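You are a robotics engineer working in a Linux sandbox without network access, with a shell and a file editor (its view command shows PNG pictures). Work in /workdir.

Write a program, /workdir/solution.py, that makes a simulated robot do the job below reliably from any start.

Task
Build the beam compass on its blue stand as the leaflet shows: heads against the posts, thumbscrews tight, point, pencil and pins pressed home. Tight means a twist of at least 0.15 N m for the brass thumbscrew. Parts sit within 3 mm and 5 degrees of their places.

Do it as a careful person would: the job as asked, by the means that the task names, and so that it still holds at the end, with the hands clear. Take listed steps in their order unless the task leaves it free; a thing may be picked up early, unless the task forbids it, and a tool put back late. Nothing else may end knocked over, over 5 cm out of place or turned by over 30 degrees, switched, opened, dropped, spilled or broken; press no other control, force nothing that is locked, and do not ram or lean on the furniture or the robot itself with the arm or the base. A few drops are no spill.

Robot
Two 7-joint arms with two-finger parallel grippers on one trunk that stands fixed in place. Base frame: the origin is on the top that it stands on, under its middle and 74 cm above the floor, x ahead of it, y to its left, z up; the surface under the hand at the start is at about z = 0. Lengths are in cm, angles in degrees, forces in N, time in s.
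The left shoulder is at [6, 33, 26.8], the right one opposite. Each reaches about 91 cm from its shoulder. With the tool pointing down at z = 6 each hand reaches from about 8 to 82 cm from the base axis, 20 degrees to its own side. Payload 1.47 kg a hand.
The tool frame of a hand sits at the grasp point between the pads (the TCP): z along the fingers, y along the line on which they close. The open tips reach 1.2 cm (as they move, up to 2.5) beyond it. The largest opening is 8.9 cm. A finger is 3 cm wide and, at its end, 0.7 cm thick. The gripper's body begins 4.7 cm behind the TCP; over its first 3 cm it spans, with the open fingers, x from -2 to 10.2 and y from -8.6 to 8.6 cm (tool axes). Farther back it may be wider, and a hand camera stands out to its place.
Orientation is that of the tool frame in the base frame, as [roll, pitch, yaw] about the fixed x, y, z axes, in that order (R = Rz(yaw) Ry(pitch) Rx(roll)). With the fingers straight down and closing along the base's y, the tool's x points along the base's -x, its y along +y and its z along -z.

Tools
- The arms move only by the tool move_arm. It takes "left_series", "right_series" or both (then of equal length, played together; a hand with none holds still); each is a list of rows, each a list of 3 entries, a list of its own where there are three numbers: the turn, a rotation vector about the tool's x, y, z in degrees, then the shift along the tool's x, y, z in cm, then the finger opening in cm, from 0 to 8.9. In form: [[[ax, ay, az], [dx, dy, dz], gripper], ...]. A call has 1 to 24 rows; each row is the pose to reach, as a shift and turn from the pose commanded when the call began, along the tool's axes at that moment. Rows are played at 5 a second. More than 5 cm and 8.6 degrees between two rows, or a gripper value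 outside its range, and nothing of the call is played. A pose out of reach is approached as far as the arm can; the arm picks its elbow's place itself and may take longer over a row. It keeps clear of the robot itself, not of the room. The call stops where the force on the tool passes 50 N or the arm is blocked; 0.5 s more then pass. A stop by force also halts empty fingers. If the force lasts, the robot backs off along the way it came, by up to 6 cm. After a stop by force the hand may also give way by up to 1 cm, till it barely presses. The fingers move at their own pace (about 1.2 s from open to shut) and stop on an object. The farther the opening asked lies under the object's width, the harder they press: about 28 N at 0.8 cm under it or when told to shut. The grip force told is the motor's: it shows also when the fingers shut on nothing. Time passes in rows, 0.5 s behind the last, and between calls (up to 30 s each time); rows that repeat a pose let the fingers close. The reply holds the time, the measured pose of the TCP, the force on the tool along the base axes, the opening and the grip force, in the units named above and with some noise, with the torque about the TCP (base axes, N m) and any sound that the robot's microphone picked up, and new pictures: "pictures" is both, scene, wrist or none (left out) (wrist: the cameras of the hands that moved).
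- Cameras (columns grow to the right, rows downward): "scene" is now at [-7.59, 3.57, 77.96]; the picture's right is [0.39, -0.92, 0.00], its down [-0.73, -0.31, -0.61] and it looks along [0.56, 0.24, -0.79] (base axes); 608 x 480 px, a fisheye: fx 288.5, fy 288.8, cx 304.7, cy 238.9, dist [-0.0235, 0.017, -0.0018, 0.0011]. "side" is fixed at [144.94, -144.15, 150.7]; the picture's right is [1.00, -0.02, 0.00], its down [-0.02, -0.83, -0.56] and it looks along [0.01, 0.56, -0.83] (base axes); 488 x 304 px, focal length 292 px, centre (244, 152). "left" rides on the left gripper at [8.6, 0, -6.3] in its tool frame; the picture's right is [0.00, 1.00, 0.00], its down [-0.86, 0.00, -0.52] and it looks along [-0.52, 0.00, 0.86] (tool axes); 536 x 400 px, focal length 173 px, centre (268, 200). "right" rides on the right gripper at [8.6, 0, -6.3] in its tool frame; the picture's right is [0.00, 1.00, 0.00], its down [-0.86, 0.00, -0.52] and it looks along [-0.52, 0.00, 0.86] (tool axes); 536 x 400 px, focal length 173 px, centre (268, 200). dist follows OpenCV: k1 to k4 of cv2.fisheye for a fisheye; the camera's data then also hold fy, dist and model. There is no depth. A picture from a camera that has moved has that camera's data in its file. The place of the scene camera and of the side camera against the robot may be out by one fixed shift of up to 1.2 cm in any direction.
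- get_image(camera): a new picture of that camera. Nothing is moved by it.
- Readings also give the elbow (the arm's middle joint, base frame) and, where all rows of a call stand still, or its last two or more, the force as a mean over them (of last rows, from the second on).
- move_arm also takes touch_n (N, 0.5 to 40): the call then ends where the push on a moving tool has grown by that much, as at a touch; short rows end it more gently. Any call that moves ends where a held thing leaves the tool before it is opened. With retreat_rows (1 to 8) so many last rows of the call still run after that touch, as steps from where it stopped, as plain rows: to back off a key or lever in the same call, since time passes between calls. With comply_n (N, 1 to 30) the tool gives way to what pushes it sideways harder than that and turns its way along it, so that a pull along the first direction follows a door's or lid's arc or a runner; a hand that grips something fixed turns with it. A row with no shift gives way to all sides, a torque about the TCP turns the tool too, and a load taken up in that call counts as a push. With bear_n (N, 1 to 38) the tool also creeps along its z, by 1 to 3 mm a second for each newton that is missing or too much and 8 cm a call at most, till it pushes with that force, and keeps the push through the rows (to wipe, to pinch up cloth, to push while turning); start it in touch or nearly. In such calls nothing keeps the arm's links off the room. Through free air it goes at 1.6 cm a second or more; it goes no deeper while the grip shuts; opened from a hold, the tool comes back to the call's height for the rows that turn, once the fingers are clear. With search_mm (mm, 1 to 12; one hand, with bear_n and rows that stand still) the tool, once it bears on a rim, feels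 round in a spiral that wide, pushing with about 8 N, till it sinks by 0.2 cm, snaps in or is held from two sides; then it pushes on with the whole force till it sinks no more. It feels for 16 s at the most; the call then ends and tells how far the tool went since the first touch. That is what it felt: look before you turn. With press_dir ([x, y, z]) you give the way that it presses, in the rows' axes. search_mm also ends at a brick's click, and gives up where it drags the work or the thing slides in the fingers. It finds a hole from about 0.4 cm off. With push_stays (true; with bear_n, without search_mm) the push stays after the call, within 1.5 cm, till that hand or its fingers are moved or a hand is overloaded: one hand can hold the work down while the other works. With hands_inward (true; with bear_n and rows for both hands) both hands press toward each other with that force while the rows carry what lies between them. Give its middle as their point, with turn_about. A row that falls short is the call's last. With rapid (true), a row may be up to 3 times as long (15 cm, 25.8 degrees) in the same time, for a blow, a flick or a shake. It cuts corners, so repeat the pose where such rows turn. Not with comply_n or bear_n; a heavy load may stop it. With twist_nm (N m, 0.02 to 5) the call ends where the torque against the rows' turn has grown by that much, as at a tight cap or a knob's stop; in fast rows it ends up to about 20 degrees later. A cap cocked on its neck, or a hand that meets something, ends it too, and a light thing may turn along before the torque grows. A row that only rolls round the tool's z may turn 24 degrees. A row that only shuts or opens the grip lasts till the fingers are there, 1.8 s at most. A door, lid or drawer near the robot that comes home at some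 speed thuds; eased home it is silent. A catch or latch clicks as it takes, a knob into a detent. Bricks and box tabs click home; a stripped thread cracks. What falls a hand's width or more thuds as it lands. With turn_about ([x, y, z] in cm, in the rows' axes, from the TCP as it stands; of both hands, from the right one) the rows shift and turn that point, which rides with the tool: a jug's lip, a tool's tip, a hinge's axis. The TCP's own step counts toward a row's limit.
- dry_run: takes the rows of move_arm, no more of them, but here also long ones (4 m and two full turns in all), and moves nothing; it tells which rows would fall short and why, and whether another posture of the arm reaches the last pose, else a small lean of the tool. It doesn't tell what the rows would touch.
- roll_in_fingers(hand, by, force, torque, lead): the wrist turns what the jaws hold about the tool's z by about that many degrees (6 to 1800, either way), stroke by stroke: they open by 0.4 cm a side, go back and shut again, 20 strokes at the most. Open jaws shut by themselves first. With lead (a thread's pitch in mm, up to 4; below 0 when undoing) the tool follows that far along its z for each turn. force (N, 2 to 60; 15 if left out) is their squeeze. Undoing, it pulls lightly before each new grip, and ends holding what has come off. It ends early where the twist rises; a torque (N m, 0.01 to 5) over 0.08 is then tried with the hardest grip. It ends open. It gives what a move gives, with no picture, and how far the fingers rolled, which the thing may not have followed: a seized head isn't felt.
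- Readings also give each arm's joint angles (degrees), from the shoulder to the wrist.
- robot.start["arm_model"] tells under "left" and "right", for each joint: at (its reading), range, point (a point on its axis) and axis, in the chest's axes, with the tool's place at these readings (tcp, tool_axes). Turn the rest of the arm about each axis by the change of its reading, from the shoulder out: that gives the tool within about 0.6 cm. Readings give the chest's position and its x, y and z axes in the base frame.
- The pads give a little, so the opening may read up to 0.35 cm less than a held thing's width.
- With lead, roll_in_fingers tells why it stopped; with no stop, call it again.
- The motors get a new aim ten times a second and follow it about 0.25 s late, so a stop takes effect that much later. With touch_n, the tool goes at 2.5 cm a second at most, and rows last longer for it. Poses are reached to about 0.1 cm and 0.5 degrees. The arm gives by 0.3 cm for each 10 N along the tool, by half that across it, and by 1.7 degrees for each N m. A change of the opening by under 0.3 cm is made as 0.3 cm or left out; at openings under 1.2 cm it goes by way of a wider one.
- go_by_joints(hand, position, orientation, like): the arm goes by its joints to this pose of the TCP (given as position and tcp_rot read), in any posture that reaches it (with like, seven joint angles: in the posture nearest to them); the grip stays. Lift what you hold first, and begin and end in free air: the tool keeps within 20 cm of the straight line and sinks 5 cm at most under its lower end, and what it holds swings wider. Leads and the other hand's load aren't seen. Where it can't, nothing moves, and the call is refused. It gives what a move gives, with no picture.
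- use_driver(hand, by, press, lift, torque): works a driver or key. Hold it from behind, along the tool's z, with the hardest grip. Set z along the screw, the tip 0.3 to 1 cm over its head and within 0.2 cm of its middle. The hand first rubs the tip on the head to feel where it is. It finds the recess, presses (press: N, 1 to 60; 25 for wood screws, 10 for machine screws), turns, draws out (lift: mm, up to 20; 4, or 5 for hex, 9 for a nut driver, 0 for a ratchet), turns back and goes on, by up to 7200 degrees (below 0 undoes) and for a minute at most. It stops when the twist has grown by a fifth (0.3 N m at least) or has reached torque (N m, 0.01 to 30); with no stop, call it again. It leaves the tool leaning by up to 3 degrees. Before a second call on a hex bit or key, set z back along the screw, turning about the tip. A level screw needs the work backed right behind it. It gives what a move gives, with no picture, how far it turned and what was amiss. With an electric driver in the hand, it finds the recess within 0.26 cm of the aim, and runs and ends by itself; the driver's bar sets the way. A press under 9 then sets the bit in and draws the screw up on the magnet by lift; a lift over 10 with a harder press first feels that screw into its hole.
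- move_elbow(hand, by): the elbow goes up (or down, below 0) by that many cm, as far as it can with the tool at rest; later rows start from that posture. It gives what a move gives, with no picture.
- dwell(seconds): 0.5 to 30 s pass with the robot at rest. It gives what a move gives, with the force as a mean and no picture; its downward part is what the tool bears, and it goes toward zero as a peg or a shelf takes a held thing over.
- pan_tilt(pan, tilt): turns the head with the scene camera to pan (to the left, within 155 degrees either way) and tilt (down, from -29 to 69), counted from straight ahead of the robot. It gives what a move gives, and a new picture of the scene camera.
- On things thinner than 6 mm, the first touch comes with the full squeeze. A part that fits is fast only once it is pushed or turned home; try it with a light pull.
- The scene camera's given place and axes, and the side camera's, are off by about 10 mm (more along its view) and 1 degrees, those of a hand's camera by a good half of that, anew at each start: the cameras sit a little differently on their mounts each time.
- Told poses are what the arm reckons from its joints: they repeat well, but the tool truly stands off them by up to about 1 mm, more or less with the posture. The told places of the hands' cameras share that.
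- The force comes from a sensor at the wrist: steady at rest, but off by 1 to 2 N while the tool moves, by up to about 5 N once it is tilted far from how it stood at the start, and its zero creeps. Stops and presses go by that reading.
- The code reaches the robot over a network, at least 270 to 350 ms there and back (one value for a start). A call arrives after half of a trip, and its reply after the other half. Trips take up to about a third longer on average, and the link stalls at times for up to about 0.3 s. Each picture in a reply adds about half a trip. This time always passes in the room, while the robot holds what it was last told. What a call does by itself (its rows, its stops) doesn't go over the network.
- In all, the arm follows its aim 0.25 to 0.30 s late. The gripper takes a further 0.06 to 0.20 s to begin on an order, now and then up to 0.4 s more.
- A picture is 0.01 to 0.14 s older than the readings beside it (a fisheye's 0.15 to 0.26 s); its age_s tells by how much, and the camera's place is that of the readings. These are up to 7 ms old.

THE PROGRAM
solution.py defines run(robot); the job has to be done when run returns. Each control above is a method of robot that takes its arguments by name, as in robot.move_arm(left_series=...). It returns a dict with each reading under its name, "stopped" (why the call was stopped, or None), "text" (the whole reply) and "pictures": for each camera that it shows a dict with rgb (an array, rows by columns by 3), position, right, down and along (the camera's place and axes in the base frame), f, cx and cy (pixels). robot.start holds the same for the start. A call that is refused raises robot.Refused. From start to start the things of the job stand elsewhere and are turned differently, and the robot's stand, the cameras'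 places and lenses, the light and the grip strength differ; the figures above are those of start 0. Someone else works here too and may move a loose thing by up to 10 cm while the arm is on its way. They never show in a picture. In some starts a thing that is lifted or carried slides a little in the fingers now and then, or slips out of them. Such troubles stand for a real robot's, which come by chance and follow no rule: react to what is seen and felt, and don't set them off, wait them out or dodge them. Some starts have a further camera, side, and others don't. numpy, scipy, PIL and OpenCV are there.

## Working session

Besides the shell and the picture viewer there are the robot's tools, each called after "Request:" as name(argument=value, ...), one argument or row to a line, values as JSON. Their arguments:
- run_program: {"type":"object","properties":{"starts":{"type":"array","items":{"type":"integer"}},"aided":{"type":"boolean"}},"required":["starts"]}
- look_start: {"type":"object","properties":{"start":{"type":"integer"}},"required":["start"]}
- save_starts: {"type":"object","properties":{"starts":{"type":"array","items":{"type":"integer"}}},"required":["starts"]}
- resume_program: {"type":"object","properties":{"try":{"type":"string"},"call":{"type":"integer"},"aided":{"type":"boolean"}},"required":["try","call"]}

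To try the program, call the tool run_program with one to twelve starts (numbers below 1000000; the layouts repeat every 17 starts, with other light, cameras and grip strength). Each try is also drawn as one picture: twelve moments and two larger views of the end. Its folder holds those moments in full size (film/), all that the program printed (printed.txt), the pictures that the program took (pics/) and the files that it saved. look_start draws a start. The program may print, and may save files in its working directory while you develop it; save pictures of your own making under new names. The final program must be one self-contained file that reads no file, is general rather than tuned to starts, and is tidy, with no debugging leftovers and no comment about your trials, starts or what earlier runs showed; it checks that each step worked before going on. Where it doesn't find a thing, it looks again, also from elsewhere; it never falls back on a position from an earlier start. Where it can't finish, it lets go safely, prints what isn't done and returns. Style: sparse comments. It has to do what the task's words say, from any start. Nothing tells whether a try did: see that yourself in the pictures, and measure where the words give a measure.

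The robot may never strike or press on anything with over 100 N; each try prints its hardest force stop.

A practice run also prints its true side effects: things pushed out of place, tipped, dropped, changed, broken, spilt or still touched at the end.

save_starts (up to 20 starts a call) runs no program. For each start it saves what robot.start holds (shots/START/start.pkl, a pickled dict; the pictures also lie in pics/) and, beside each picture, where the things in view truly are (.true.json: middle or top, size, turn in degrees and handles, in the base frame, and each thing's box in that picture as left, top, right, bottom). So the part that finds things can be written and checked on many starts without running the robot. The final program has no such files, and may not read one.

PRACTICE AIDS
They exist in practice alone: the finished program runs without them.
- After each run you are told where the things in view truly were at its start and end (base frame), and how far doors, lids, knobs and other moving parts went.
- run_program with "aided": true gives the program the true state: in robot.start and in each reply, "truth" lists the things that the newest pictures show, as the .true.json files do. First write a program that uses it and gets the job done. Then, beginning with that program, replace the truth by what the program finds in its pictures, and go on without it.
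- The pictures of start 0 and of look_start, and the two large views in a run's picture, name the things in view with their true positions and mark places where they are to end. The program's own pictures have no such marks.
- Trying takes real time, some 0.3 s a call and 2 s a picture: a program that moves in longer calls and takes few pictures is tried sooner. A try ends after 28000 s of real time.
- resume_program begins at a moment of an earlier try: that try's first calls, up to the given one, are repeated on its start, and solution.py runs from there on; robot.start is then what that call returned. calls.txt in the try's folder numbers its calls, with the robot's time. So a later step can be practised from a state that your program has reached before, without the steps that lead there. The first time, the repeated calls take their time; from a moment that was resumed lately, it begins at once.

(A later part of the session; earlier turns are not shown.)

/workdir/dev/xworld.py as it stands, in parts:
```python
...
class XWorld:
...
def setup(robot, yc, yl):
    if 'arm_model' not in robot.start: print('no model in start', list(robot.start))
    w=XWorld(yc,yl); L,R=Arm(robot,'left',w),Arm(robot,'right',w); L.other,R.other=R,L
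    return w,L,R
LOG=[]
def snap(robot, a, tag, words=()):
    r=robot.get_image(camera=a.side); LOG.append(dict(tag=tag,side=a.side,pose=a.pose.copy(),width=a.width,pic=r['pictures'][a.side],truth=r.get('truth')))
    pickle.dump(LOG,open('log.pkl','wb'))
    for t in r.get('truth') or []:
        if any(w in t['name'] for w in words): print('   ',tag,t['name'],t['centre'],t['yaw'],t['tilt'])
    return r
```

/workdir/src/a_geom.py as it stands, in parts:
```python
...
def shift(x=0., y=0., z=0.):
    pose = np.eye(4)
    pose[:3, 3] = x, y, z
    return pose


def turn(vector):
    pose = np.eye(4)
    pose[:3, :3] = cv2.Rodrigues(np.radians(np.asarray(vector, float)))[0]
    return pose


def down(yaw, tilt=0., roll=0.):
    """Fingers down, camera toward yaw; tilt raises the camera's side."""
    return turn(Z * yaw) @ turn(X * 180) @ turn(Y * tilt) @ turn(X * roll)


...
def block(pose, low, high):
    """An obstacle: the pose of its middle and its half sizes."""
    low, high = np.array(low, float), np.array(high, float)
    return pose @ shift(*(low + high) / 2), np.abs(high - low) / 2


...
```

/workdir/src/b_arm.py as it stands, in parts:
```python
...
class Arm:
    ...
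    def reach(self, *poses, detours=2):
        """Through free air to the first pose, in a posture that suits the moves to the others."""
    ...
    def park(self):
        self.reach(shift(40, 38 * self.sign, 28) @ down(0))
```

```bash
cd /workdir; cut -c1-300 runs/028_start19/printed.txt | grep -v "47.6, 42.3\|clamping\|37.3, 41.5" | head -40
```

```text
    above dark sliding head [40.2, -5.5, 7.7] 90.0 1
    above red sliding head [40.2, 15.5, 7.7] 90.0 1
    above brass thumbscrew [38.9, -5.4, 12.5] -45.0 1
screw 0 0 start [-0.03  0.01  0.29] end [-0.01  0.01  0.08] F [0.1 0.1 1.1] True None
screw 0.1 0 start [0.09 0.01 0.32] end [0.1  0.01 0.11] F [-0.1  0.2  1.5] True None
screw -0.1 0 start [-0.1  -0.04  0.27] end [-0.12 -0.05  0.1 ] F [-0.1  0.3  1.3] True None
screw 0 0.1 start [-0.02  0.07  0.3 ] end [0.04 0.07 0.1 ] F [-0.3  0.4  1.4] True None
screw 0 -0.1 start [ 0.   -0.09  0.32] end [-0.02 -0.1  -0.48] F [ 0.4 -0.4  0.5] False None
screw 0.17 0 start [0.16 0.01 0.28] end [ 0.13 -0.01 -0.44] F [-0.2 -0.7  2.2] False None
screw -0.17 0 start [-0.18 -0.04  0.32] end [-0.22  0.03 -0.44] F [-0.6 -0.6  0.9] False None
screw 0 0.17 start [-0.12  0.18  0.32] end [-0.05  0.21 -0.4 ] F [-0.6 -1.   2.1] False None
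screw 0 -0.17 start [ 0.   -0.17  0.28] end [-0.01 -0.16 -0.47] F [ 0.8 -0.3  2.5] False None
screw 0.25 0 start [0.25 0.02 0.33] end [ 0.27  0.   -0.46] F [ 1.8 -1.4  2.8] False None
screw 0 -0.25 start [ 0.06 -0.24  0.32] end [ 0.05 -0.27 -0.38] F [ 0.4 -1.4  2.2] False None
    after compass beam [39.0, 5.2, 8.0] 90.0 2
    after dark sliding head [40.2, -5.8, 8.5] 90.0 1
    after brass thumbscrew [38.9, -5.7, 11.8] -45.0 1
    after compass stand [39.5, 5.1, 4.6] 90.0 0
search t 318.2 [39.31 -7.59 12.99] [176.9 -73.7 118.2] F [ 6.5 -1.5  7.7] M [-0.07, -0.3, -0.21] w 2.33 27.9  the right tool went since the first touch: [-0.69, -0.81, -0.02]
[-0.45 -0.78 -0.54]
    after compass beam [38.9, 5.2, 7.8] 90.0 2
    after dark sliding head [40.0, -6.0, 7.7] 90.0 2
    after brass thumbscrew [38.7, -6.1, 11.0] -49.0 2
    after compass stand [39.4, 5.4, 4.6] 90.0 1
search t 343.1 [39.26 -7.61 12.89] [177.3 -74.4 122.6] F [ 1.3 -1.  10.5] M [-0.1, -0.12, -0.11] w 2.33 27.5  the right tool went since the first touch: [-0.51, -0.44, -0.04]
[-0.5  -0.8  -0.64]
    after compass beam [38.7, 5.9, 8.0] 89.0 2
    after dark sliding head [39.7, -6.0, 7.7] 89.0 2
    after brass thumbscrew [38.5, -6.1, 10.9] -45.0 2
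    after compass stand [39.2, 5.3, 4.6] 89.0 0
    above compass beam [39.1, 6.6, 8.1] 90.0 2
    above black stop pin [39.1, -9.8, 10.6] -70.0 0
pin 0 0 start [0.05 0.01 0.33] end [-0.01 -0.06 -0.59] F [ 0.  -0.3 -0.2] False None
pin 0.1 0 start [ 0.08 -0.01  0.3 ] end [ 0.1  -0.02 -0.55] F [ 0.1 -0.1  0.3] False None
pin -0.1 0 start [-0.12  0.03  0.36] end [-0.08 -0.01 -0.59] F [ 0.2 -0.9  0.6] False None
pin 0 0.1 start [-0.02  0.09  0.26] end [ 0.    0.07 -0.46] F [ 0.  -0.6  2.9] False None
pin 0 -0.1 start [ 0.05 -0.11  0.3 ] end [ 0.02 -0.04 -0.65] F [-0.1 -0.2  0. ] False None
pin 0.17 0 start [0.2  0.03 0.32] end [ 0.17 -0.   -0.6 ] F [-0.2 -0.7  0.9] False None
pin -0.17 0 start [-0.22  0.02  0.27] end [-0.17 -0.01 -0.59] F [-0.4 -0.2 -0.1] False None
pin 0 0.17 start [0.   0.15 0.32] end [ 0.    0.16 -0.47] F [ 0.  -0.4  1.3] True None
```

```bash
cd /workdir; cat > dev/c1.py <<'EOF'
def view(point, distance, yaw, tilt=0.):
    return shift(*point) @ down(yaw, tilt) @ shift(-8.6 + .375 * distance, 0, 6.3 - .927 * distance)
def run(robot):
    w,L,R=setup(robot,0,0); I=np.eye(4)
    w.b[1]=block(shift(26.8,-1,.9)@turn(Y*-30),(-.4,-26.5,0),(0,26.5,29.8))
    w.b=w.b[:4]+[block(I,(25,-50,0),(60,50,9))]
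    L.park(); R.park()
    T={}
    def shot(a,tag,pose):
        try: a.reach(pose)
        except Trouble as e: print(tag,e); return
        r=snap(robot,a,tag)
        for t in r['truth']: T[t['name']+('' if not ('screw' in t['name'] or 'pin' in t['name']) else 'LR'[t['centre'][1]<0])]=t
    for a in (L,R):
        s=a.sign
        shot(a,'survey0',view((42,20*s,1),33,0,15)); shot(a,'survey1',view((42,32*s,1),30,90*s,15)); a.park()
    yc=T['compass stand']['centre'][1]; w.b=XWorld(yc,T['compass leaflet']['centre'][1]).b+[block(I,(45,-28,0),(60,28,3.7))]
    for a in (L,R):
        s=a.sign
        for k,(y,d,yaw,tilt) in enumerate(((4,24,0,10),(6,22,90,-5),(3,22,-90,0),(9,20,-120,55),(5,22,-45,-15))):
            shot(a,'cal%d'%k,view((39.5,yc+y*s,3),d,yaw*s,tilt))
        for n,t in list(T.items()):
            c=t['centre']
            if any(x in n for x in ('head','screw','pin','point','pencil')) and (c[1]-yc)*s>0:
                for yaw in (-20,70): shot(a,n,view(c if c[2]<4 else (c[0],c[1],6),16 if c[2]<4 else 17,yaw*s))
        b=T['compass beam']; shot(a,'beam',view(b['centre'],22,0,10))
        a.park()
    LOG.append(T); pickle.dump(LOG,open('log.pkl','wb'))
EOF
cat src/a_geom.py src/b_arm.py dev/xworld.py dev/c1.py > solution.py
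```

```text
(no output)
```

Request:
run_program(
  starts=[0,3,7,9,11,12],
  aided=true,
)

```text
start 0: the program ran to its end; ended at 150 s after 71 calls; force stops 0; side effects: none; picture: runs/029_start0/film.png
truly, at the start (base frame, cm): compass beam middle [53.7, 2.5, 1.8], turned 69.0 degrees; dark sliding head middle [32.8, -14.5, 2.7], turned 43.0 degrees; red sliding head middle [30.1, 21.2, 2.7], turned 16.0 degrees; brass thumbscrew middle [33.1, -23.3, 1.7], turned -160.0 degrees; steel centre point middle [48.5, -17.9, 4.9], turned 90.0 degrees; black stop pin middle [48.1, -29.3, 1.5], turned 120.0 degrees; brass thumbscrew middle [38.5, 36.0, 3.0], turned 90.0 degrees; blue pencil stub middle [48.6, 28.0, 4.9], turned 90.0 degrees; black stop pin middle [43.8, 33.2, 1.5], turned 105.0 degrees
truly, at the end (base frame, cm): compass beam middle [53.7, 2.5, 1.8], turned 69.0 degrees; dark sliding head middle [32.8, -14.5, 2.7], turned 43.0 degrees; red sliding head middle [30.1, 21.2, 2.7], turned 16.0 degrees; brass thumbscrew middle [33.1, -23.3, 1.7], turned -160.0 degrees; steel centre point middle [48.5, -17.9, 4.9], turned 90.0 degrees; black stop pin middle [48.1, -29.3, 1.5], turned 120.0 degrees; brass thumbscrew middle [38.5, 36.0, 3.0], turned 90.0 degrees; blue pencil stub middle [48.6, 28.0, 4.9], turned 90.0 degrees; black stop pin middle [43.8, 33.2, 1.5], turned 105.0 degrees; compass stand middle [39.5, 5.0, 4.6], turned 90.0 degrees; compass board middle [44.5, 5.0, 2.2], turned 90.0 degrees

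start 3: the program ran to its end; ended at 152 s after 71 calls; force stops 0; side effects: none; picture: runs/029_start3/film.png
truly, at the start (base frame, cm): compass beam middle [52.3, 2.1, 2.4], turned -105.0 degrees; dark sliding head middle [33.3, -29.4, 2.7], turned -159.0 degrees; red sliding head middle [31.1, 26.9, 2.7], turned -14.0 degrees; brass thumbscrew middle [37.4, -37.7, 1.7], turned -13.0 degrees; steel centre point middle [48.5, -23.0, 4.9], turned 90.0 degrees; black stop pin middle [42.6, -37.2, 1.5], turned 170.0 degrees; brass thumbscrew middle [37.8, 35.2, 1.7], turned 116.0 degrees; blue pencil stub middle [48.6, 23.0, 4.9], turned 90.0 degrees; black stop pin middle [48.5, 34.7, 1.5], turned 127.0 degrees; compass stand middle [39.5, 0.0, 4.6], turned 90.0 degrees; compass board middle [44.5, 0.0, 2.2], turned 90.0 degrees; compass leaflet middle [16.4, -1.1, 13.3], turned 91.0 degrees
truly, at the end (base frame, cm): compass beam middle [52.3, 2.1, 2.4], turned -105.0 degrees; dark sliding head middle [33.3, -29.4, 2.7], turned -159.0 degrees; red sliding head middle [31.1, 26.9, 2.7], turned -14.0 degrees; brass thumbscrew middle [37.4, -37.7, 1.7], turned -13.0 degrees; steel centre point middle [48.5, -23.0, 4.9], turned 90.0 degrees; black stop pin middle [42.6, -37.2, 1.5], turned 170.0 degrees; brass thumbscrew middle [37.8, 35.2, 1.7], turned 116.0 degrees; blue pencil stub middle [48.6, 23.0, 4.9], turned 90.0 degrees; black stop pin middle [48.5, 34.7, 1.5], turned 127.0 degrees

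start 7: the program ran to its end; ended at 153 s after 71 calls; force stops 0; side effects: none; picture: runs/029_start7/film.png
truly, at the start (base frame, cm): compass beam middle [51.7, 0.4, 2.4], turned 69.0 degrees; dark sliding head middle [28.7, -25.3, 2.7], turned 112.0 degrees; red sliding head middle [37.5, 20.1, 2.7], turned -81.0 degrees; brass thumbscrew middle [39.3, -38.0, 1.7], turned -145.0 degrees; steel centre point middle [48.5, -23.0, 4.9], turned 90.0 degrees; black stop pin middle [41.8, -29.2, 1.5], turned 123.0 degrees; brass thumbscrew middle [37.2, 28.5, 1.7], turned 130.0 degrees; blue pencil stub middle [48.6, 23.0, 4.9], turned 90.0 degrees; black stop pin middle [47.2, 29.7, 1.5], turned -94.0 degrees; compass stand middle [39.5, 0.0, 4.6], turned 90.0 degrees; compass board middle [44.5, 0.0, 2.2], turned 90.0 degrees; compass leaflet middle [16.2, 1.0, 13.3], turned 88.0 degrees
truly, at the end (base frame, cm): compass beam middle [51.7, 0.4, 2.4], turned 69.0 degrees; dark sliding head middle [32.0, -34.4, 2.7], turned 114.0 degrees; red sliding head middle [37.5, 20.1, 2.7], turned -81.0 degrees; brass thumbscrew middle [39.3, -38.0, 1.7], turned -145.0 degrees; steel centre point middle [48.5, -23.0, 4.9], turned 90.0 degrees; black stop pin middle [41.8, -29.2, 1.5], turned 123.0 degrees; brass thumbscrew middle [37.2, 28.5, 1.7], turned 130.0 degrees; blue pencil stub middle [48.6, 23.0, 4.9], turned 90.0 degrees; black stop pin middle [47.2, 29.7, 1.5], turned -94.0 degrees

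start 9: the program ran to its end; ended at 155 s after 73 calls; force stops 0; side effects: none; picture: runs/029_start9/film.png
truly, at the start (base frame, cm): compass beam middle [53.4, 1.4, 2.5], turned 101.0 degrees; dark sliding head middle [40.1, -20.0, 2.7], turned -66.0 degrees; red sliding head middle [45.0, 24.5, 2.7], turned 180.0 degrees; brass thumbscrew middle [38.4, -30.2, 1.7], turned -3.0 degrees; steel centre point middle [48.5, -17.9, 4.9], turned 90.0 degrees; black stop pin middle [47.1, -34.2, 1.5], turned -103.0 degrees; brass thumbscrew middle [44.9, 35.0, 1.7], turned 60.0 degrees; blue pencil stub middle [48.6, 28.0, 4.9], turned 90.0 degrees; black stop pin middle [47.4, 39.8, 1.5], turned 111.0 degrees; compass stand middle [39.5, 5.0, 4.6], turned 90.0 degrees; compass board middle [44.5, 5.0, 2.2], turned 90.0 degrees
truly, at the end (base frame, cm): compass beam middle [53.4, 1.4, 2.5], turned 101.0 degrees; dark sliding head middle [40.1, -20.0, 2.7], turned -66.0 degrees; red sliding head middle [45.0, 24.5, 2.7], turned 180.0 degrees; brass thumbscrew middle [38.4, -30.2, 1.7], turned -3.0 degrees; steel centre point middle [48.5, -17.9, 4.9], turned 90.0 degrees; black stop pin middle [47.1, -34.2, 1.5], turned -103.0 degrees; brass thumbscrew middle [44.9, 35.0, 1.7], turned 60.0 degrees; blue pencil stub middle [48.6, 28.0, 4.9], turned 90.0 degrees; black stop pin middle [47.4, 39.8, 1.5], turned 111.0 degrees; compass stand middle [39.5, 5.0, 4.6], turned 90.0 degrees; compass board middle [44.5, 5.0, 2.2], turned 90.0 degrees
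dark head cheek the right arm has no posture for a move
dark head cheek the right arm has no posture for a move
clamping barR the right arm has no posture for a move
clamping barR the right arm has no posture for a move

start 11: the program crashed; ended at 4 s after 1 calls; force stops 0; side effects: none; picture: runs/029_start11/film.png
truly, at the start (base frame, cm): compass beam middle [54.0, -5.0, 2.7], turned 90.0 degrees; dark sliding head middle [31.6, -27.5, 2.7], turned -79.0 degrees; red sliding head middle [43.6, 19.3, 2.7], turned 24.0 degrees; brass thumbscrew middle [35.8, -32.7, 1.7], turned 146.0 degrees; steel centre point middle [48.5, -28.0, 4.9], turned 90.0 degrees; black stop pin middle [46.6, -41.5, 1.5], turned 176.0 degrees; brass thumbscrew middle [42.5, 37.0, 1.3], turned 81.0 degrees; blue pencil stub middle [48.6, 18.0, 4.9], turned 90.0 degrees; black stop pin middle [45.2, 29.1, 1.5], turned -139.0 degrees; compass stand middle [39.5, -5.0, 4.6], turned 90.0 degrees; compass board middle [44.5, -5.0, 2.2], turned 90.0 degrees; compass leaflet middle [16.5, -5.3, 13.3], turned 92.0 degrees
truly, at the end (base frame, cm): compass beam middle [54.0, -5.0, 2.7], turned 90.0 degrees; dark sliding head middle [31.6, -27.5, 2.7], turned -79.0 degrees; red sliding head middle [43.6, 19.3, 2.7], turned 24.0 degrees; brass thumbscrew middle [35.8, -32.7, 1.7], turned 146.0 degrees; steel centre point middle [48.5, -28.0, 4.9], turned 90.0 degrees; black stop pin middle [46.6, -41.5, 1.5], turned 176.0 degrees; brass thumbscrew middle [42.5, 37.0, 1.3], turned 81.0 degrees; blue pencil stub middle [48.6, 18.0, 4.9], turned 90.0 degrees; black stop pin middle [45.2, 29.1, 1.5], turned -139.0 degrees; compass stand middle [39.5, -5.0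, 4.6], turned 90.0 degrees; compass board middle [44.5, -5.0, 2.2], turned 90.0 degrees; compass leaflet middle [16.5, -5.3, 13.3], turned 92.0 degrees
Traceback (most recent call last):
  File "solution.py", line 368, in run
    L.park(); R.park()
    ~~~~~~^^
  File "solution.py", line 333, in park
    self.reach(shift(40, 38 * self.sign, 28) @ down(0))
    ~~~~~~~~~~^^^^^^^^^^^^^^^^^^^^^^^^^^^^^^^^^^^^^^^^^
  File "solution.py", line 320, in reach
    raise Trouble(f'the {self.side} arm was stopped: {self.reply["stopped"]}')
<run_path>.Trouble: the left arm was stopped: stopped (left hand): the arm was blocked (forearm on something outside); the commanded pose is now the measured one

start 12: the program crashed; ended at 4 s after 1 calls; force stops 0; side effects: none; picture: runs/029_start12/film.png
truly, at the start (base frame, cm): compass beam middle [51.1, -9.5, 2.3], turned -102.0 degrees; dark sliding head middle [41.5, -25.6, 2.7], turned -72.0 degrees; red sliding head middle [31.2, 18.5, 2.7], turned 179.0 degrees; brass thumbscrew middle [40.6, -44.4, 1.7], turned -67.0 degrees; steel centre point middle [48.5, -28.0, 4.9], turned 90.0 degrees; black stop pin middle [44.3, -45.7, 1.5], turned 141.0 degrees; brass thumbscrew middle [39.9, 33.0, 1.7], turned 51.0 degrees; blue pencil stub middle [48.6, 18.0, 4.9], turned 90.0 degrees; black stop pin middle [44.3, 29.6, 1.5], turned 124.0 degrees; compass stand middle [39.5, -5.0, 4.6], turned 90.0 degrees; compass board middle [44.5, -5.0, 2.2], turned 90.0 degrees; compass leaflet middle [16.2, 2.0, 13.3], turned 88.0 degrees
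truly, at the end (base frame, cm): compass beam middle [51.1, -9.5, 2.3], turned -102.0 degrees; dark sliding head middle [41.5, -25.6, 2.7], turned -72.0 degrees; red sliding head middle [31.2, 18.5, 2.7], turned 179.0 degrees; brass thumbscrew middle [40.6, -44.4, 1.7], turned -67.0 degrees; steel centre point middle [48.5, -28.0, 4.9], turned 90.0 degrees; black stop pin middle [44.3, -45.7, 1.5], turned 141.0 degrees; brass thumbscrew middle [39.9, 33.0, 1.7], turned 51.0 degrees; blue pencil stub middle [48.6, 18.0, 4.9], turned 90.0 degrees; black stop pin middle [44.3, 29.6, 1.5], turned 124.0 degrees; compass stand middle [39.5, -5.0, 4.6], turned 90.0 degrees; compass board middle [44.5, -5.0, 2.2], turned 90.0 degrees; compass leaflet middle [16.2, 2.0, 13.3], turned 88.0 degrees
Traceback (most recent call last):
  File "solution.py", line 368, in run
    L.park(); R.park()
    ~~~~~~^^
  File "solution.py", line 333, in park
    self.reach(shift(40, 38 * self.sign, 28) @ down(0))
    ~~~~~~~~~~^^^^^^^^^^^^^^^^^^^^^^^^^^^^^^^^^^^^^^^^^
  File "solution.py", line 320, in reach
    raise Trouble(f'the {self.side} arm was stopped: {self.reply["stopped"]}')
<run_path>.Trouble: the left arm was stopped: stopped (left hand): the arm was blocked (forearm on something outside); the commanded pose is now the measured one
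```

```bash
cd /workdir; ls runs | tail -7; du -sh runs
```

```text
028_start19
029_start0
029_start11
029_start12
029_start3
029_start7
029_start9
556M	runs
```

View /workdir/runs/029_start11/film.png

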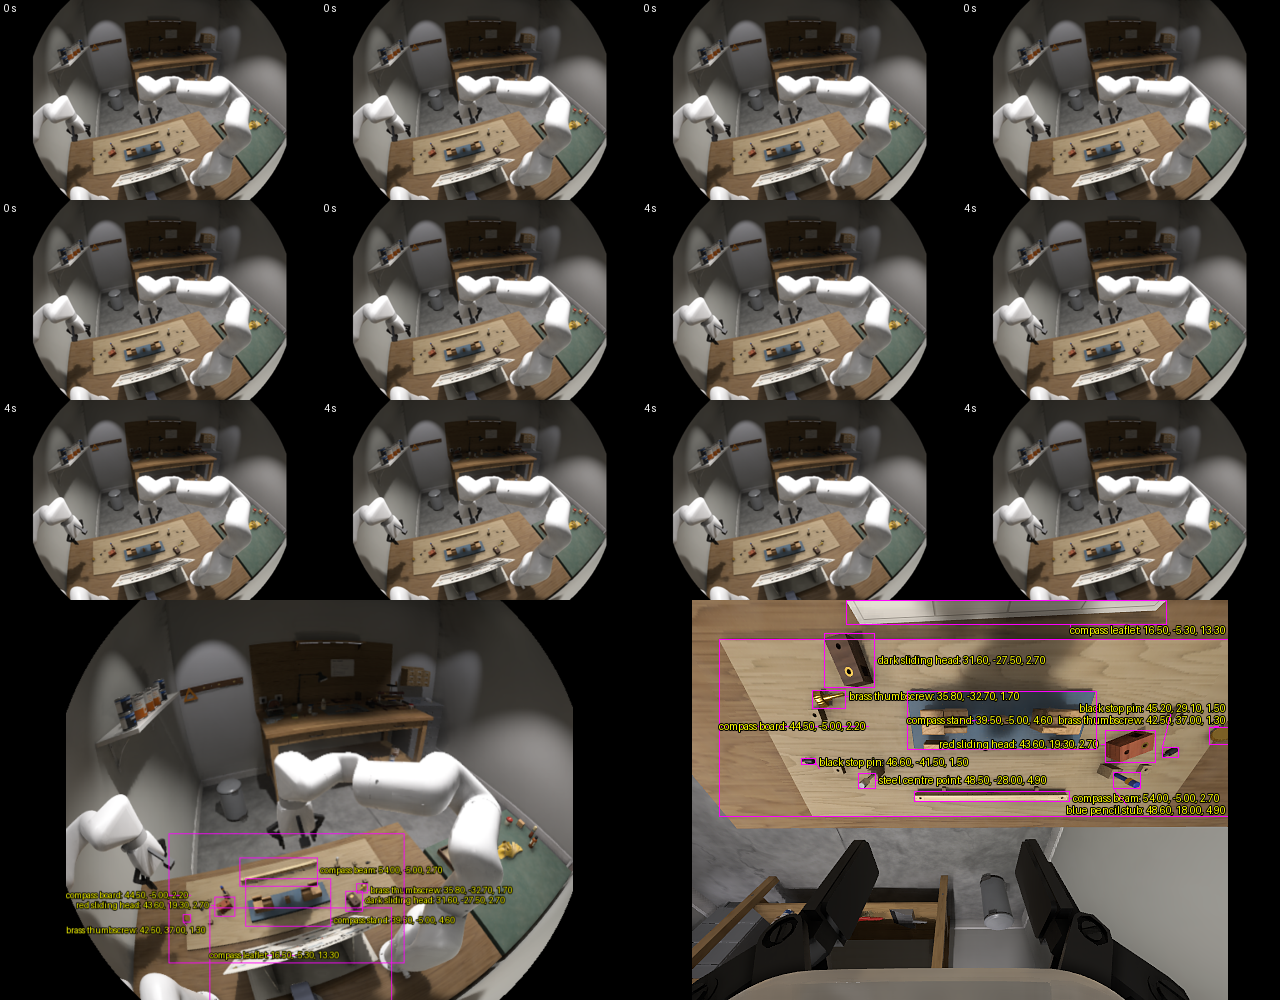

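```bash
cd /workdir; cat dev/fake.py; python3 - <<'EOF'
import pickle
for k in range(17):
    s=pickle.load(open(f'shots/{k}/start.pkl','rb'))
    print(k, s['left_position'], s['left_joint angles'], s['left_elbow'], '|', s['right_joint angles'])
EOF
```

```text
class Fake:
    class Refused(Exception): pass
    def __init__(s,n):
        s.start=pickle.load(open(f'shots/{n}/start.pkl','rb')); s.st=dict(s.start); s.t=0
        s.ch={k:Chain(s.start['arm_model'][k],np.array(s.start['chest position'])) for k in ('left','right')}
        s.q={k:np.array(s.start[k+'_joint angles'],float) for k in s.ch}
        s.out()
    def out(s):
        for k in s.ch:
            T=s.ch[k].pose(s.q[k]); s.st.update({k+'_position':T[:3,3].tolist(),k+'_tcp_rot':euler(T),k+'_joint angles':s.q[k].tolist()})
        s.st['stopped']=None; s.st['text']=''; return dict(s.st)
    def move_arm(s,**kw):
        for k in s.ch:
            if k+'_series' in kw:
                T0=s.ch[k].pose(s.q[k])
                for w,d,g in kw[k+'_series']: s.q[k]=s.ch[k].solve(T0@shift(*d)@turn(w),s.q[k][None],6)[0][0]
                s.st[k+'_width']=g
        return s.out()
    def go_by_joints(s,hand,position,orientation,like):
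        print('   jump',hand,s.q[hand].round(),np.round(like)); s.q[hand]=np.array(like); return s.out()
    def get_image(s,camera): return s.out()
0 [49.53, 44.55, 29.17] [63.0, 55.7, -111.9, 108.1, 50.4, 96.7, 125.6] [20.79, 14.59, 44.9] | [56.8, -31.4, -45.4, 125.5, -22.3, 78.5, -159.4]
1 [39.28, 36.18, 29.67] [67.0, -52.7, -48.6, 129.3, -36.6, 91.4, -148.4] [1.3, 54.09, 47.31] | [77.1, -46.4, -55.1, 123.3, -36.4, 88.1, -146.1]
2 [44.55, 48.68, 30.44] [-11.9, -12.5, -9.3, 117.4, -2.0, 74.9, 159.6] [4.59, 33.61, 56.49] | [42.9, 2.3, 4.5, 91.4, -0.2, 86.3, -132.6]
3 [38.02, 26.32, 28.71] [63.6, -40.8, -38.9, 133.5, -24.5, 81.2, -143.9] [1.82, 48.8, 51.7] | [6.0, 5.2, 22.7, 105.7, -2.1, 69.5, -150.6]
4 [39.89, 31.74, 26.92] [45.4, -34.0, -35.0, 134.9, -19.4, 74.9, -159.5] [-0.81, 44.22, 53.52] | [27.5, 2.2, 7.5, 108.5, -0.3, 69.3, -144.9]
5 [39.43, 30.07, 33.09] [66.5, -42.9, -41.9, 124.7, -27.1, 89.9, -146.7] [2.39, 50.07, 50.91] | [30.9, 9.7, 9.9, 83.2, -1.7, 87.2, -139.2]
6 [34.43, 30.92, 36.8] [54.8, -46.0, -30.0, 125.0, -21.3, 96.5, -149.6] [-2.22, 49.19, 50.4] | [-37.8, 38.4, 54.5, 81.0, -31.4, 76.5, -162.0]
7 [39.0, 24.83, 34.2] [82.6, -45.6, -44.7, 121.6, -30.4, 93.8, -134.3] [7.31, 51.69, 50.02] | [48.9, -15.3, -10.8, 122.9, -3.0, 72.2, -140.7]
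8 [35.6, 29.58, 33.58] [56.6, -45.1, -32.5, 129.4, -22.3, 90.8, -148.0] [-1.27, 49.2, 50.61] | [30.7, 1.2, 3.8, 95.9, -0.1, 83.0, -145.6]
9 [48.63, 34.34, 26.28] [73.5, -26.5, -64.8, 120.2, -24.9, 73.3, -161.2] [7.4, 45.02, 54.0] | [80.8, -52.0, -58.7, 127.5, -42.4, 87.1, -141.9]
10 [34.49, 34.86, 34.94] [72.4, -61.5, -39.3, 126.2, -35.1, 105.5, -139.5] [2.0, 56.7, 44.39] | [-40.0, 40.8, 59.0, 80.7, -35.0, 77.9, -160.3]
11 [43.62, 30.84, 28.94] [83.6, -49.4, -56.7, 123.6, -39.4, 89.2, -140.5] [8.09, 53.69, 48.11] | [44.7, -8.4, -15.6, 116.2, -2.4, 72.0, -150.0]
12 [38.35, 25.93, 34.62] [85.6, -50.5, -44.8, 121.5, -33.3, 97.8, -131.7] [8.09, 53.51, 48.28] | [46.3, -16.7, -9.0, 121.5, -2.7, 75.0, -141.6]
13 [41.93, 19.54, 29.05] [72.2, -26.6, -42.9, 124.7, -18.2, 76.2, -143.0] [6.5, 43.28, 54.7] | [82.7, -23.1, -50.3, 121.0, -18.3, 75.0, -140.2]
14 [39.85, 35.46, 30.25] [34.4, -32.6, -30.0, 130.0, -15.8, 79.3, -168.6] [-2.39, 41.89, 53.91] | [83.7, -52.9, -55.7, 121.6, -41.3, 93.9, -141.1]
15 [33.57, 31.88, 36.22] [57.5, -50.1, -31.4, 126.7, -23.9, 98.3, -147.3] [-2.19, 50.99, 49.0] | [-36.2, 37.0, 51.5, 81.1, -29.1, 75.7, -163.2]
16 [38.92, 25.06, 31.57] [81.1, -46.8, -45.8, 126.4, -31.7, 90.2, -134.1] [6.8, 52.19, 49.5] | [47.7, -17.0, -10.0, 115.8, -2.9, 80.9, -141.4]
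```

```bash
cd /workdir && ls -la . src dev runs | head -150 && cat src/a_geom.py
```

```text
.:
total 76
drwxr-xr-x 13 agent agent  4096 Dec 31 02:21 .
drwxr-xr-x 22 root  root   4096 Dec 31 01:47 ..
drwxr-xr-x  2 agent agent  4096 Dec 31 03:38 d
drwxr-xr-x  2 agent agent  4096 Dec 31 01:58 d2
drwxr-xr-x  2 agent agent  4096 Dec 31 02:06 d3
drwxr-xr-x  2 agent agent  4096 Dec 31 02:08 d4
drwxr-xr-x  2 agent agent  4096 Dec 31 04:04 dev
drwxr-xr-x  2 agent agent  4096 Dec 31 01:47 pics
drwxr-xr-x 35 agent agent  4096 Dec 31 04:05 runs
drwxr-xr-x 19 agent agent  4096 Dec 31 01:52 shots
-rw-r--r--  1 agent agent 18090 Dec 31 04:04 solution.py
drwxr-xr-x  2 agent agent  4096 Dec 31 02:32 src
drwxr-xr-x  3 agent agent  4096 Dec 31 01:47 start0
-rw-r--r--  1 agent agent   640 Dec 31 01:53 tab.py
drwxr-xr-x  2 agent agent  4096 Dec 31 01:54 v

dev:
total 132
drwxr-xr-x  2 agent agent 4096 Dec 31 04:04 .
drwxr-xr-x 13 agent agent 4096 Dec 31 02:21 ..
-rw-r--r--  1 agent agent 4210 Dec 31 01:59 ba.py
-rw-r--r--  1 agent agent 1912 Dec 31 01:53 base0.py
-rw-r--r--  1 agent agent 1514 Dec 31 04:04 c1.py
-rw-r--r--  1 agent agent  340 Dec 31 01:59 cal2.pkl
-rw-r--r--  1 agent agent  310 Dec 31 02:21 dump.py
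-rw-r--r--  1 agent agent  575 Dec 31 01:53 ex1.py
-rw-r--r--  1 agent agent 2915 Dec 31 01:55 ex2.py
-rw-r--r--  1 agent agent 1704 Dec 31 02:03 ex3.py
-rw-r--r--  1 agent agent  797 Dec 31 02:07 ex4.py
-rw-r--r--  1 agent agent 1097 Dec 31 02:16 fake.py
-rw-r--r--  1 agent agent 4626 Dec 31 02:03 kin0.py
-rw-r--r--  1 agent agent  241 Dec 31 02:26 m2.py
-rw-r--r--  1 agent agent 1413 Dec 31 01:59 meas.py
-rw-r--r--  1 agent agent 1742 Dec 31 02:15 t_plan.py
-rw-r--r--  1 agent agent  626 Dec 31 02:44 up.py
-rw-r--r--  1 agent agent 1633 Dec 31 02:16 x1.py
-rw-r--r--  1 agent agent  302 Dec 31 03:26 x10.py
-rw-r--r--  1 agent agent 2389 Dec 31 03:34 x11.py
-rw-r--r--  1 agent agent 1366 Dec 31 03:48 x12.py
-rw-r--r--  1 agent agent 2095 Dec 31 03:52 x13.py
-rw-r--r--  1 agent agent 2424 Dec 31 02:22 x2.py
-rw-r--r--  1 agent agent 2069 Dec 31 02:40 x3.py
-rw-r--r--  1 agent agent  445 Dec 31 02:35 x4.py
-rw-r--r--  1 agent agent 2078 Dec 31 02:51 x5.py
-rw-r--r--  1 agent agent 1458 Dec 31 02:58 x6.py
-rw-r--r--  1 agent agent  799 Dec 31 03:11 x7.py
-rw-r--r--  1 agent agent  276 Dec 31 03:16 x8.py
-rw-r--r--  1 agent agent 1116 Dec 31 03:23 x9.py
-rw-r--r--  1 agent agent 1760 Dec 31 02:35 xworld.py

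runs:
total 140
drwxr-xr-x 35 agent agent 4096 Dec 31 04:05 .
drwxr-xr-x 13 agent agent 4096 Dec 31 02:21 ..
drwxr-xr-x  3 agent agent 4096 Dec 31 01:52 002_start1
drwxr-xr-x  4 agent agent 4096 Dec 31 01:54 003_start2
drwxr-xr-x  4 agent agent 4096 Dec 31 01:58 004_start2
drwxr-xr-x  4 agent agent 4096 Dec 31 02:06 005_start2
drwxr-xr-x  4 agent agent 4096 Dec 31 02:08 006_start2
drwxr-xr-x  4 agent agent 4096 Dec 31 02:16 007_start2
drwxr-xr-x  4 agent agent 4096 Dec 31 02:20 008_start2
drwxr-xr-x  4 agent agent 4096 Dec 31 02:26 009_start2
drwxr-xr-x  4 agent agent 4096 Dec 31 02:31 010_start2
drwxr-xr-x  4 agent agent 4096 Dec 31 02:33 011_start2
drwxr-xr-x  4 agent agent 4096 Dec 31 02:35 012_start2
drwxr-xr-x  4 agent agent 4096 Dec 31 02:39 013_start2
drwxr-xr-x  4 agent agent 4096 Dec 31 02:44 014_start2
drwxr-xr-x  4 agent agent 4096 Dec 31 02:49 015_start2
drwxr-xr-x  4 agent agent 4096 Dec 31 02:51 016_start2
drwxr-xr-x  4 agent agent 4096 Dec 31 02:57 017_start19
drwxr-xr-x  4 agent agent 4096 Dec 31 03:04 018_start19
drwxr-xr-x  4 agent agent 4096 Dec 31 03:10 019_start19
drwxr-xr-x  4 agent agent 4096 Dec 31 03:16 020_start19
drwxr-xr-x  4 agent agent 4096 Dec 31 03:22 021_start19
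drwxr-xr-x  4 agent agent 4096 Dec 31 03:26 022_start19
drwxr-xr-x  4 agent agent 4096 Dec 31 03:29 023_start19
drwxr-xr-x  4 agent agent 4096 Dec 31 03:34 024_start19
drwxr-xr-x  4 agent agent 4096 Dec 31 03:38 025_start19
drwxr-xr-x  4 agent agent 4096 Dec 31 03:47 026_start19
drwxr-xr-x  4 agent agent 4096 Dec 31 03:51 027_start19
drwxr-xr-x  4 agent agent 4096 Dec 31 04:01 028_start19
drwxr-xr-x  4 agent agent 4096 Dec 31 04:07 029_start0
drwxr-xr-x  4 agent agent 4096 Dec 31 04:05 029_start11
drwxr-xr-x  4 agent agent 4096 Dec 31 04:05 029_start12
drwxr-xr-x  4 agent agent 4096 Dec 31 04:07 029_start3
drwxr-xr-x  4 agent agent 4096 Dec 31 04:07 029_start7
drwxr-xr-x  4 agent agent 4096 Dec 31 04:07 029_start9

src:
total 24
drwxr-xr-x  2 agent agent  4096 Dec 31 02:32 .
drwxr-xr-x 13 agent agent  4096 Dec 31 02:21 ..
-rw-r--r--  1 agent agent  2981 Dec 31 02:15 a_geom.py
-rw-r--r--  1 agent agent 11835 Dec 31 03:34 b_arm.py
"""Builds the beam compass: beam, heads, thumbscrews, point and pencil, pins.

Lengths are in cm and angles in degrees. A pose is a 4x4 matrix in the base frame.
"""
import itertools
import math

import cv2
import numpy as np
from scipy.spatial.transform import Rotation

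X, Y, Z = np.eye(3)


class Trouble(Exception):
    """A step did not work out; it may be tried again."""


# ---------------------------------------------------------------- poses

def shift(x=0., y=0., z=0.):
    pose = np.eye(4)
    pose[:3, 3] = x, y, z
    return pose


def turn(vector):
    pose = np.eye(4)
    pose[:3, :3] = cv2.Rodrigues(np.radians(np.asarray(vector, float)))[0]
    return pose


def down(yaw, tilt=0., roll=0.):
    """Fingers down, camera toward yaw; tilt raises the camera's side."""
    return turn(Z * yaw) @ turn(X * 180) @ turn(Y * tilt) @ turn(X * roll)


def inverse(pose):
    return np.linalg.inv(pose)


def place(pose, points):
    return np.asarray(points, float) @ pose[:3, :3].T + pose[:3, 3]


def step_to(start, goal):
    """Turn and shift from start to goal, along the axes of start."""
    step = inverse(start) @ goal
    return Rotation.from_matrix(step[:3, :3]).as_rotvec(degrees=True), step[:3, 3]


def line(start, goal, cm, degrees):
    spin, move = step_to(start, goal)
    count = max(1, math.ceil(norm(move) / cm), math.ceil(norm(spin) / degrees))
    return [start @ shift(*move * k / count) @ turn(spin * k / count) for k in range(1, count + 1)]


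def euler(pose):
    yaw = azimuth(pose[:3, 0])
    rest = turn(Z * -yaw) @ pose
    return [math.degrees(math.atan2(-rest[1, 2], rest[1, 1])), math.degrees(math.atan2(-rest[2, 0], rest[0, 0])), yaw]


def norm(vectors):
    return np.linalg.norm(vectors, axis=-1)


def unit(vectors):
    return vectors / np.maximum(norm(vectors), 1e-9)[..., None]


def azimuth(vector):
    return math.degrees(math.atan2(vector[1], vector[0]))


def angle(a, b):
    return math.degrees(math.acos(np.clip(unit(a) @ unit(b), -1, 1)))


def wrap(degrees):
    return (degrees + 180) % 360 - 180


def block(pose, low, high):
    """An obstacle: the pose of its middle and its half sizes."""
    low, high = np.array(low, float), np.array(high, float)
    return pose @ shift(*(low + high) / 2), np.abs(high - low) / 2


def clearance(balls, blocks):
    """Least gap between balls (..., n, 4: middle and radius) and blocks."""
    least = np.full(balls.shape[:-2], 20.)
    for pose, half in blocks:
        out = np.abs((balls[..., :3] - pose[:3, 3]) @ pose[:3, :3]) - half
        gap = norm(np.maximum(out, 0)) + np.minimum(out.max(-1), 0) - balls[..., 3]
        least = np.minimum(least, gap.min(-1))
    return least


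def carry(poses, balls):
    """Balls (n, 4) of a frame, at each of its poses (..., 4, 4)."""
    middles = balls[:, :3] @ np.swapaxes(poses[..., :3, :3], -1, -2) + poses[..., None, :3, 3]
    return np.concatenate([middles, np.broadcast_to(balls[:, 3:], middles.shape[:-1] + (1,))], -1)
```

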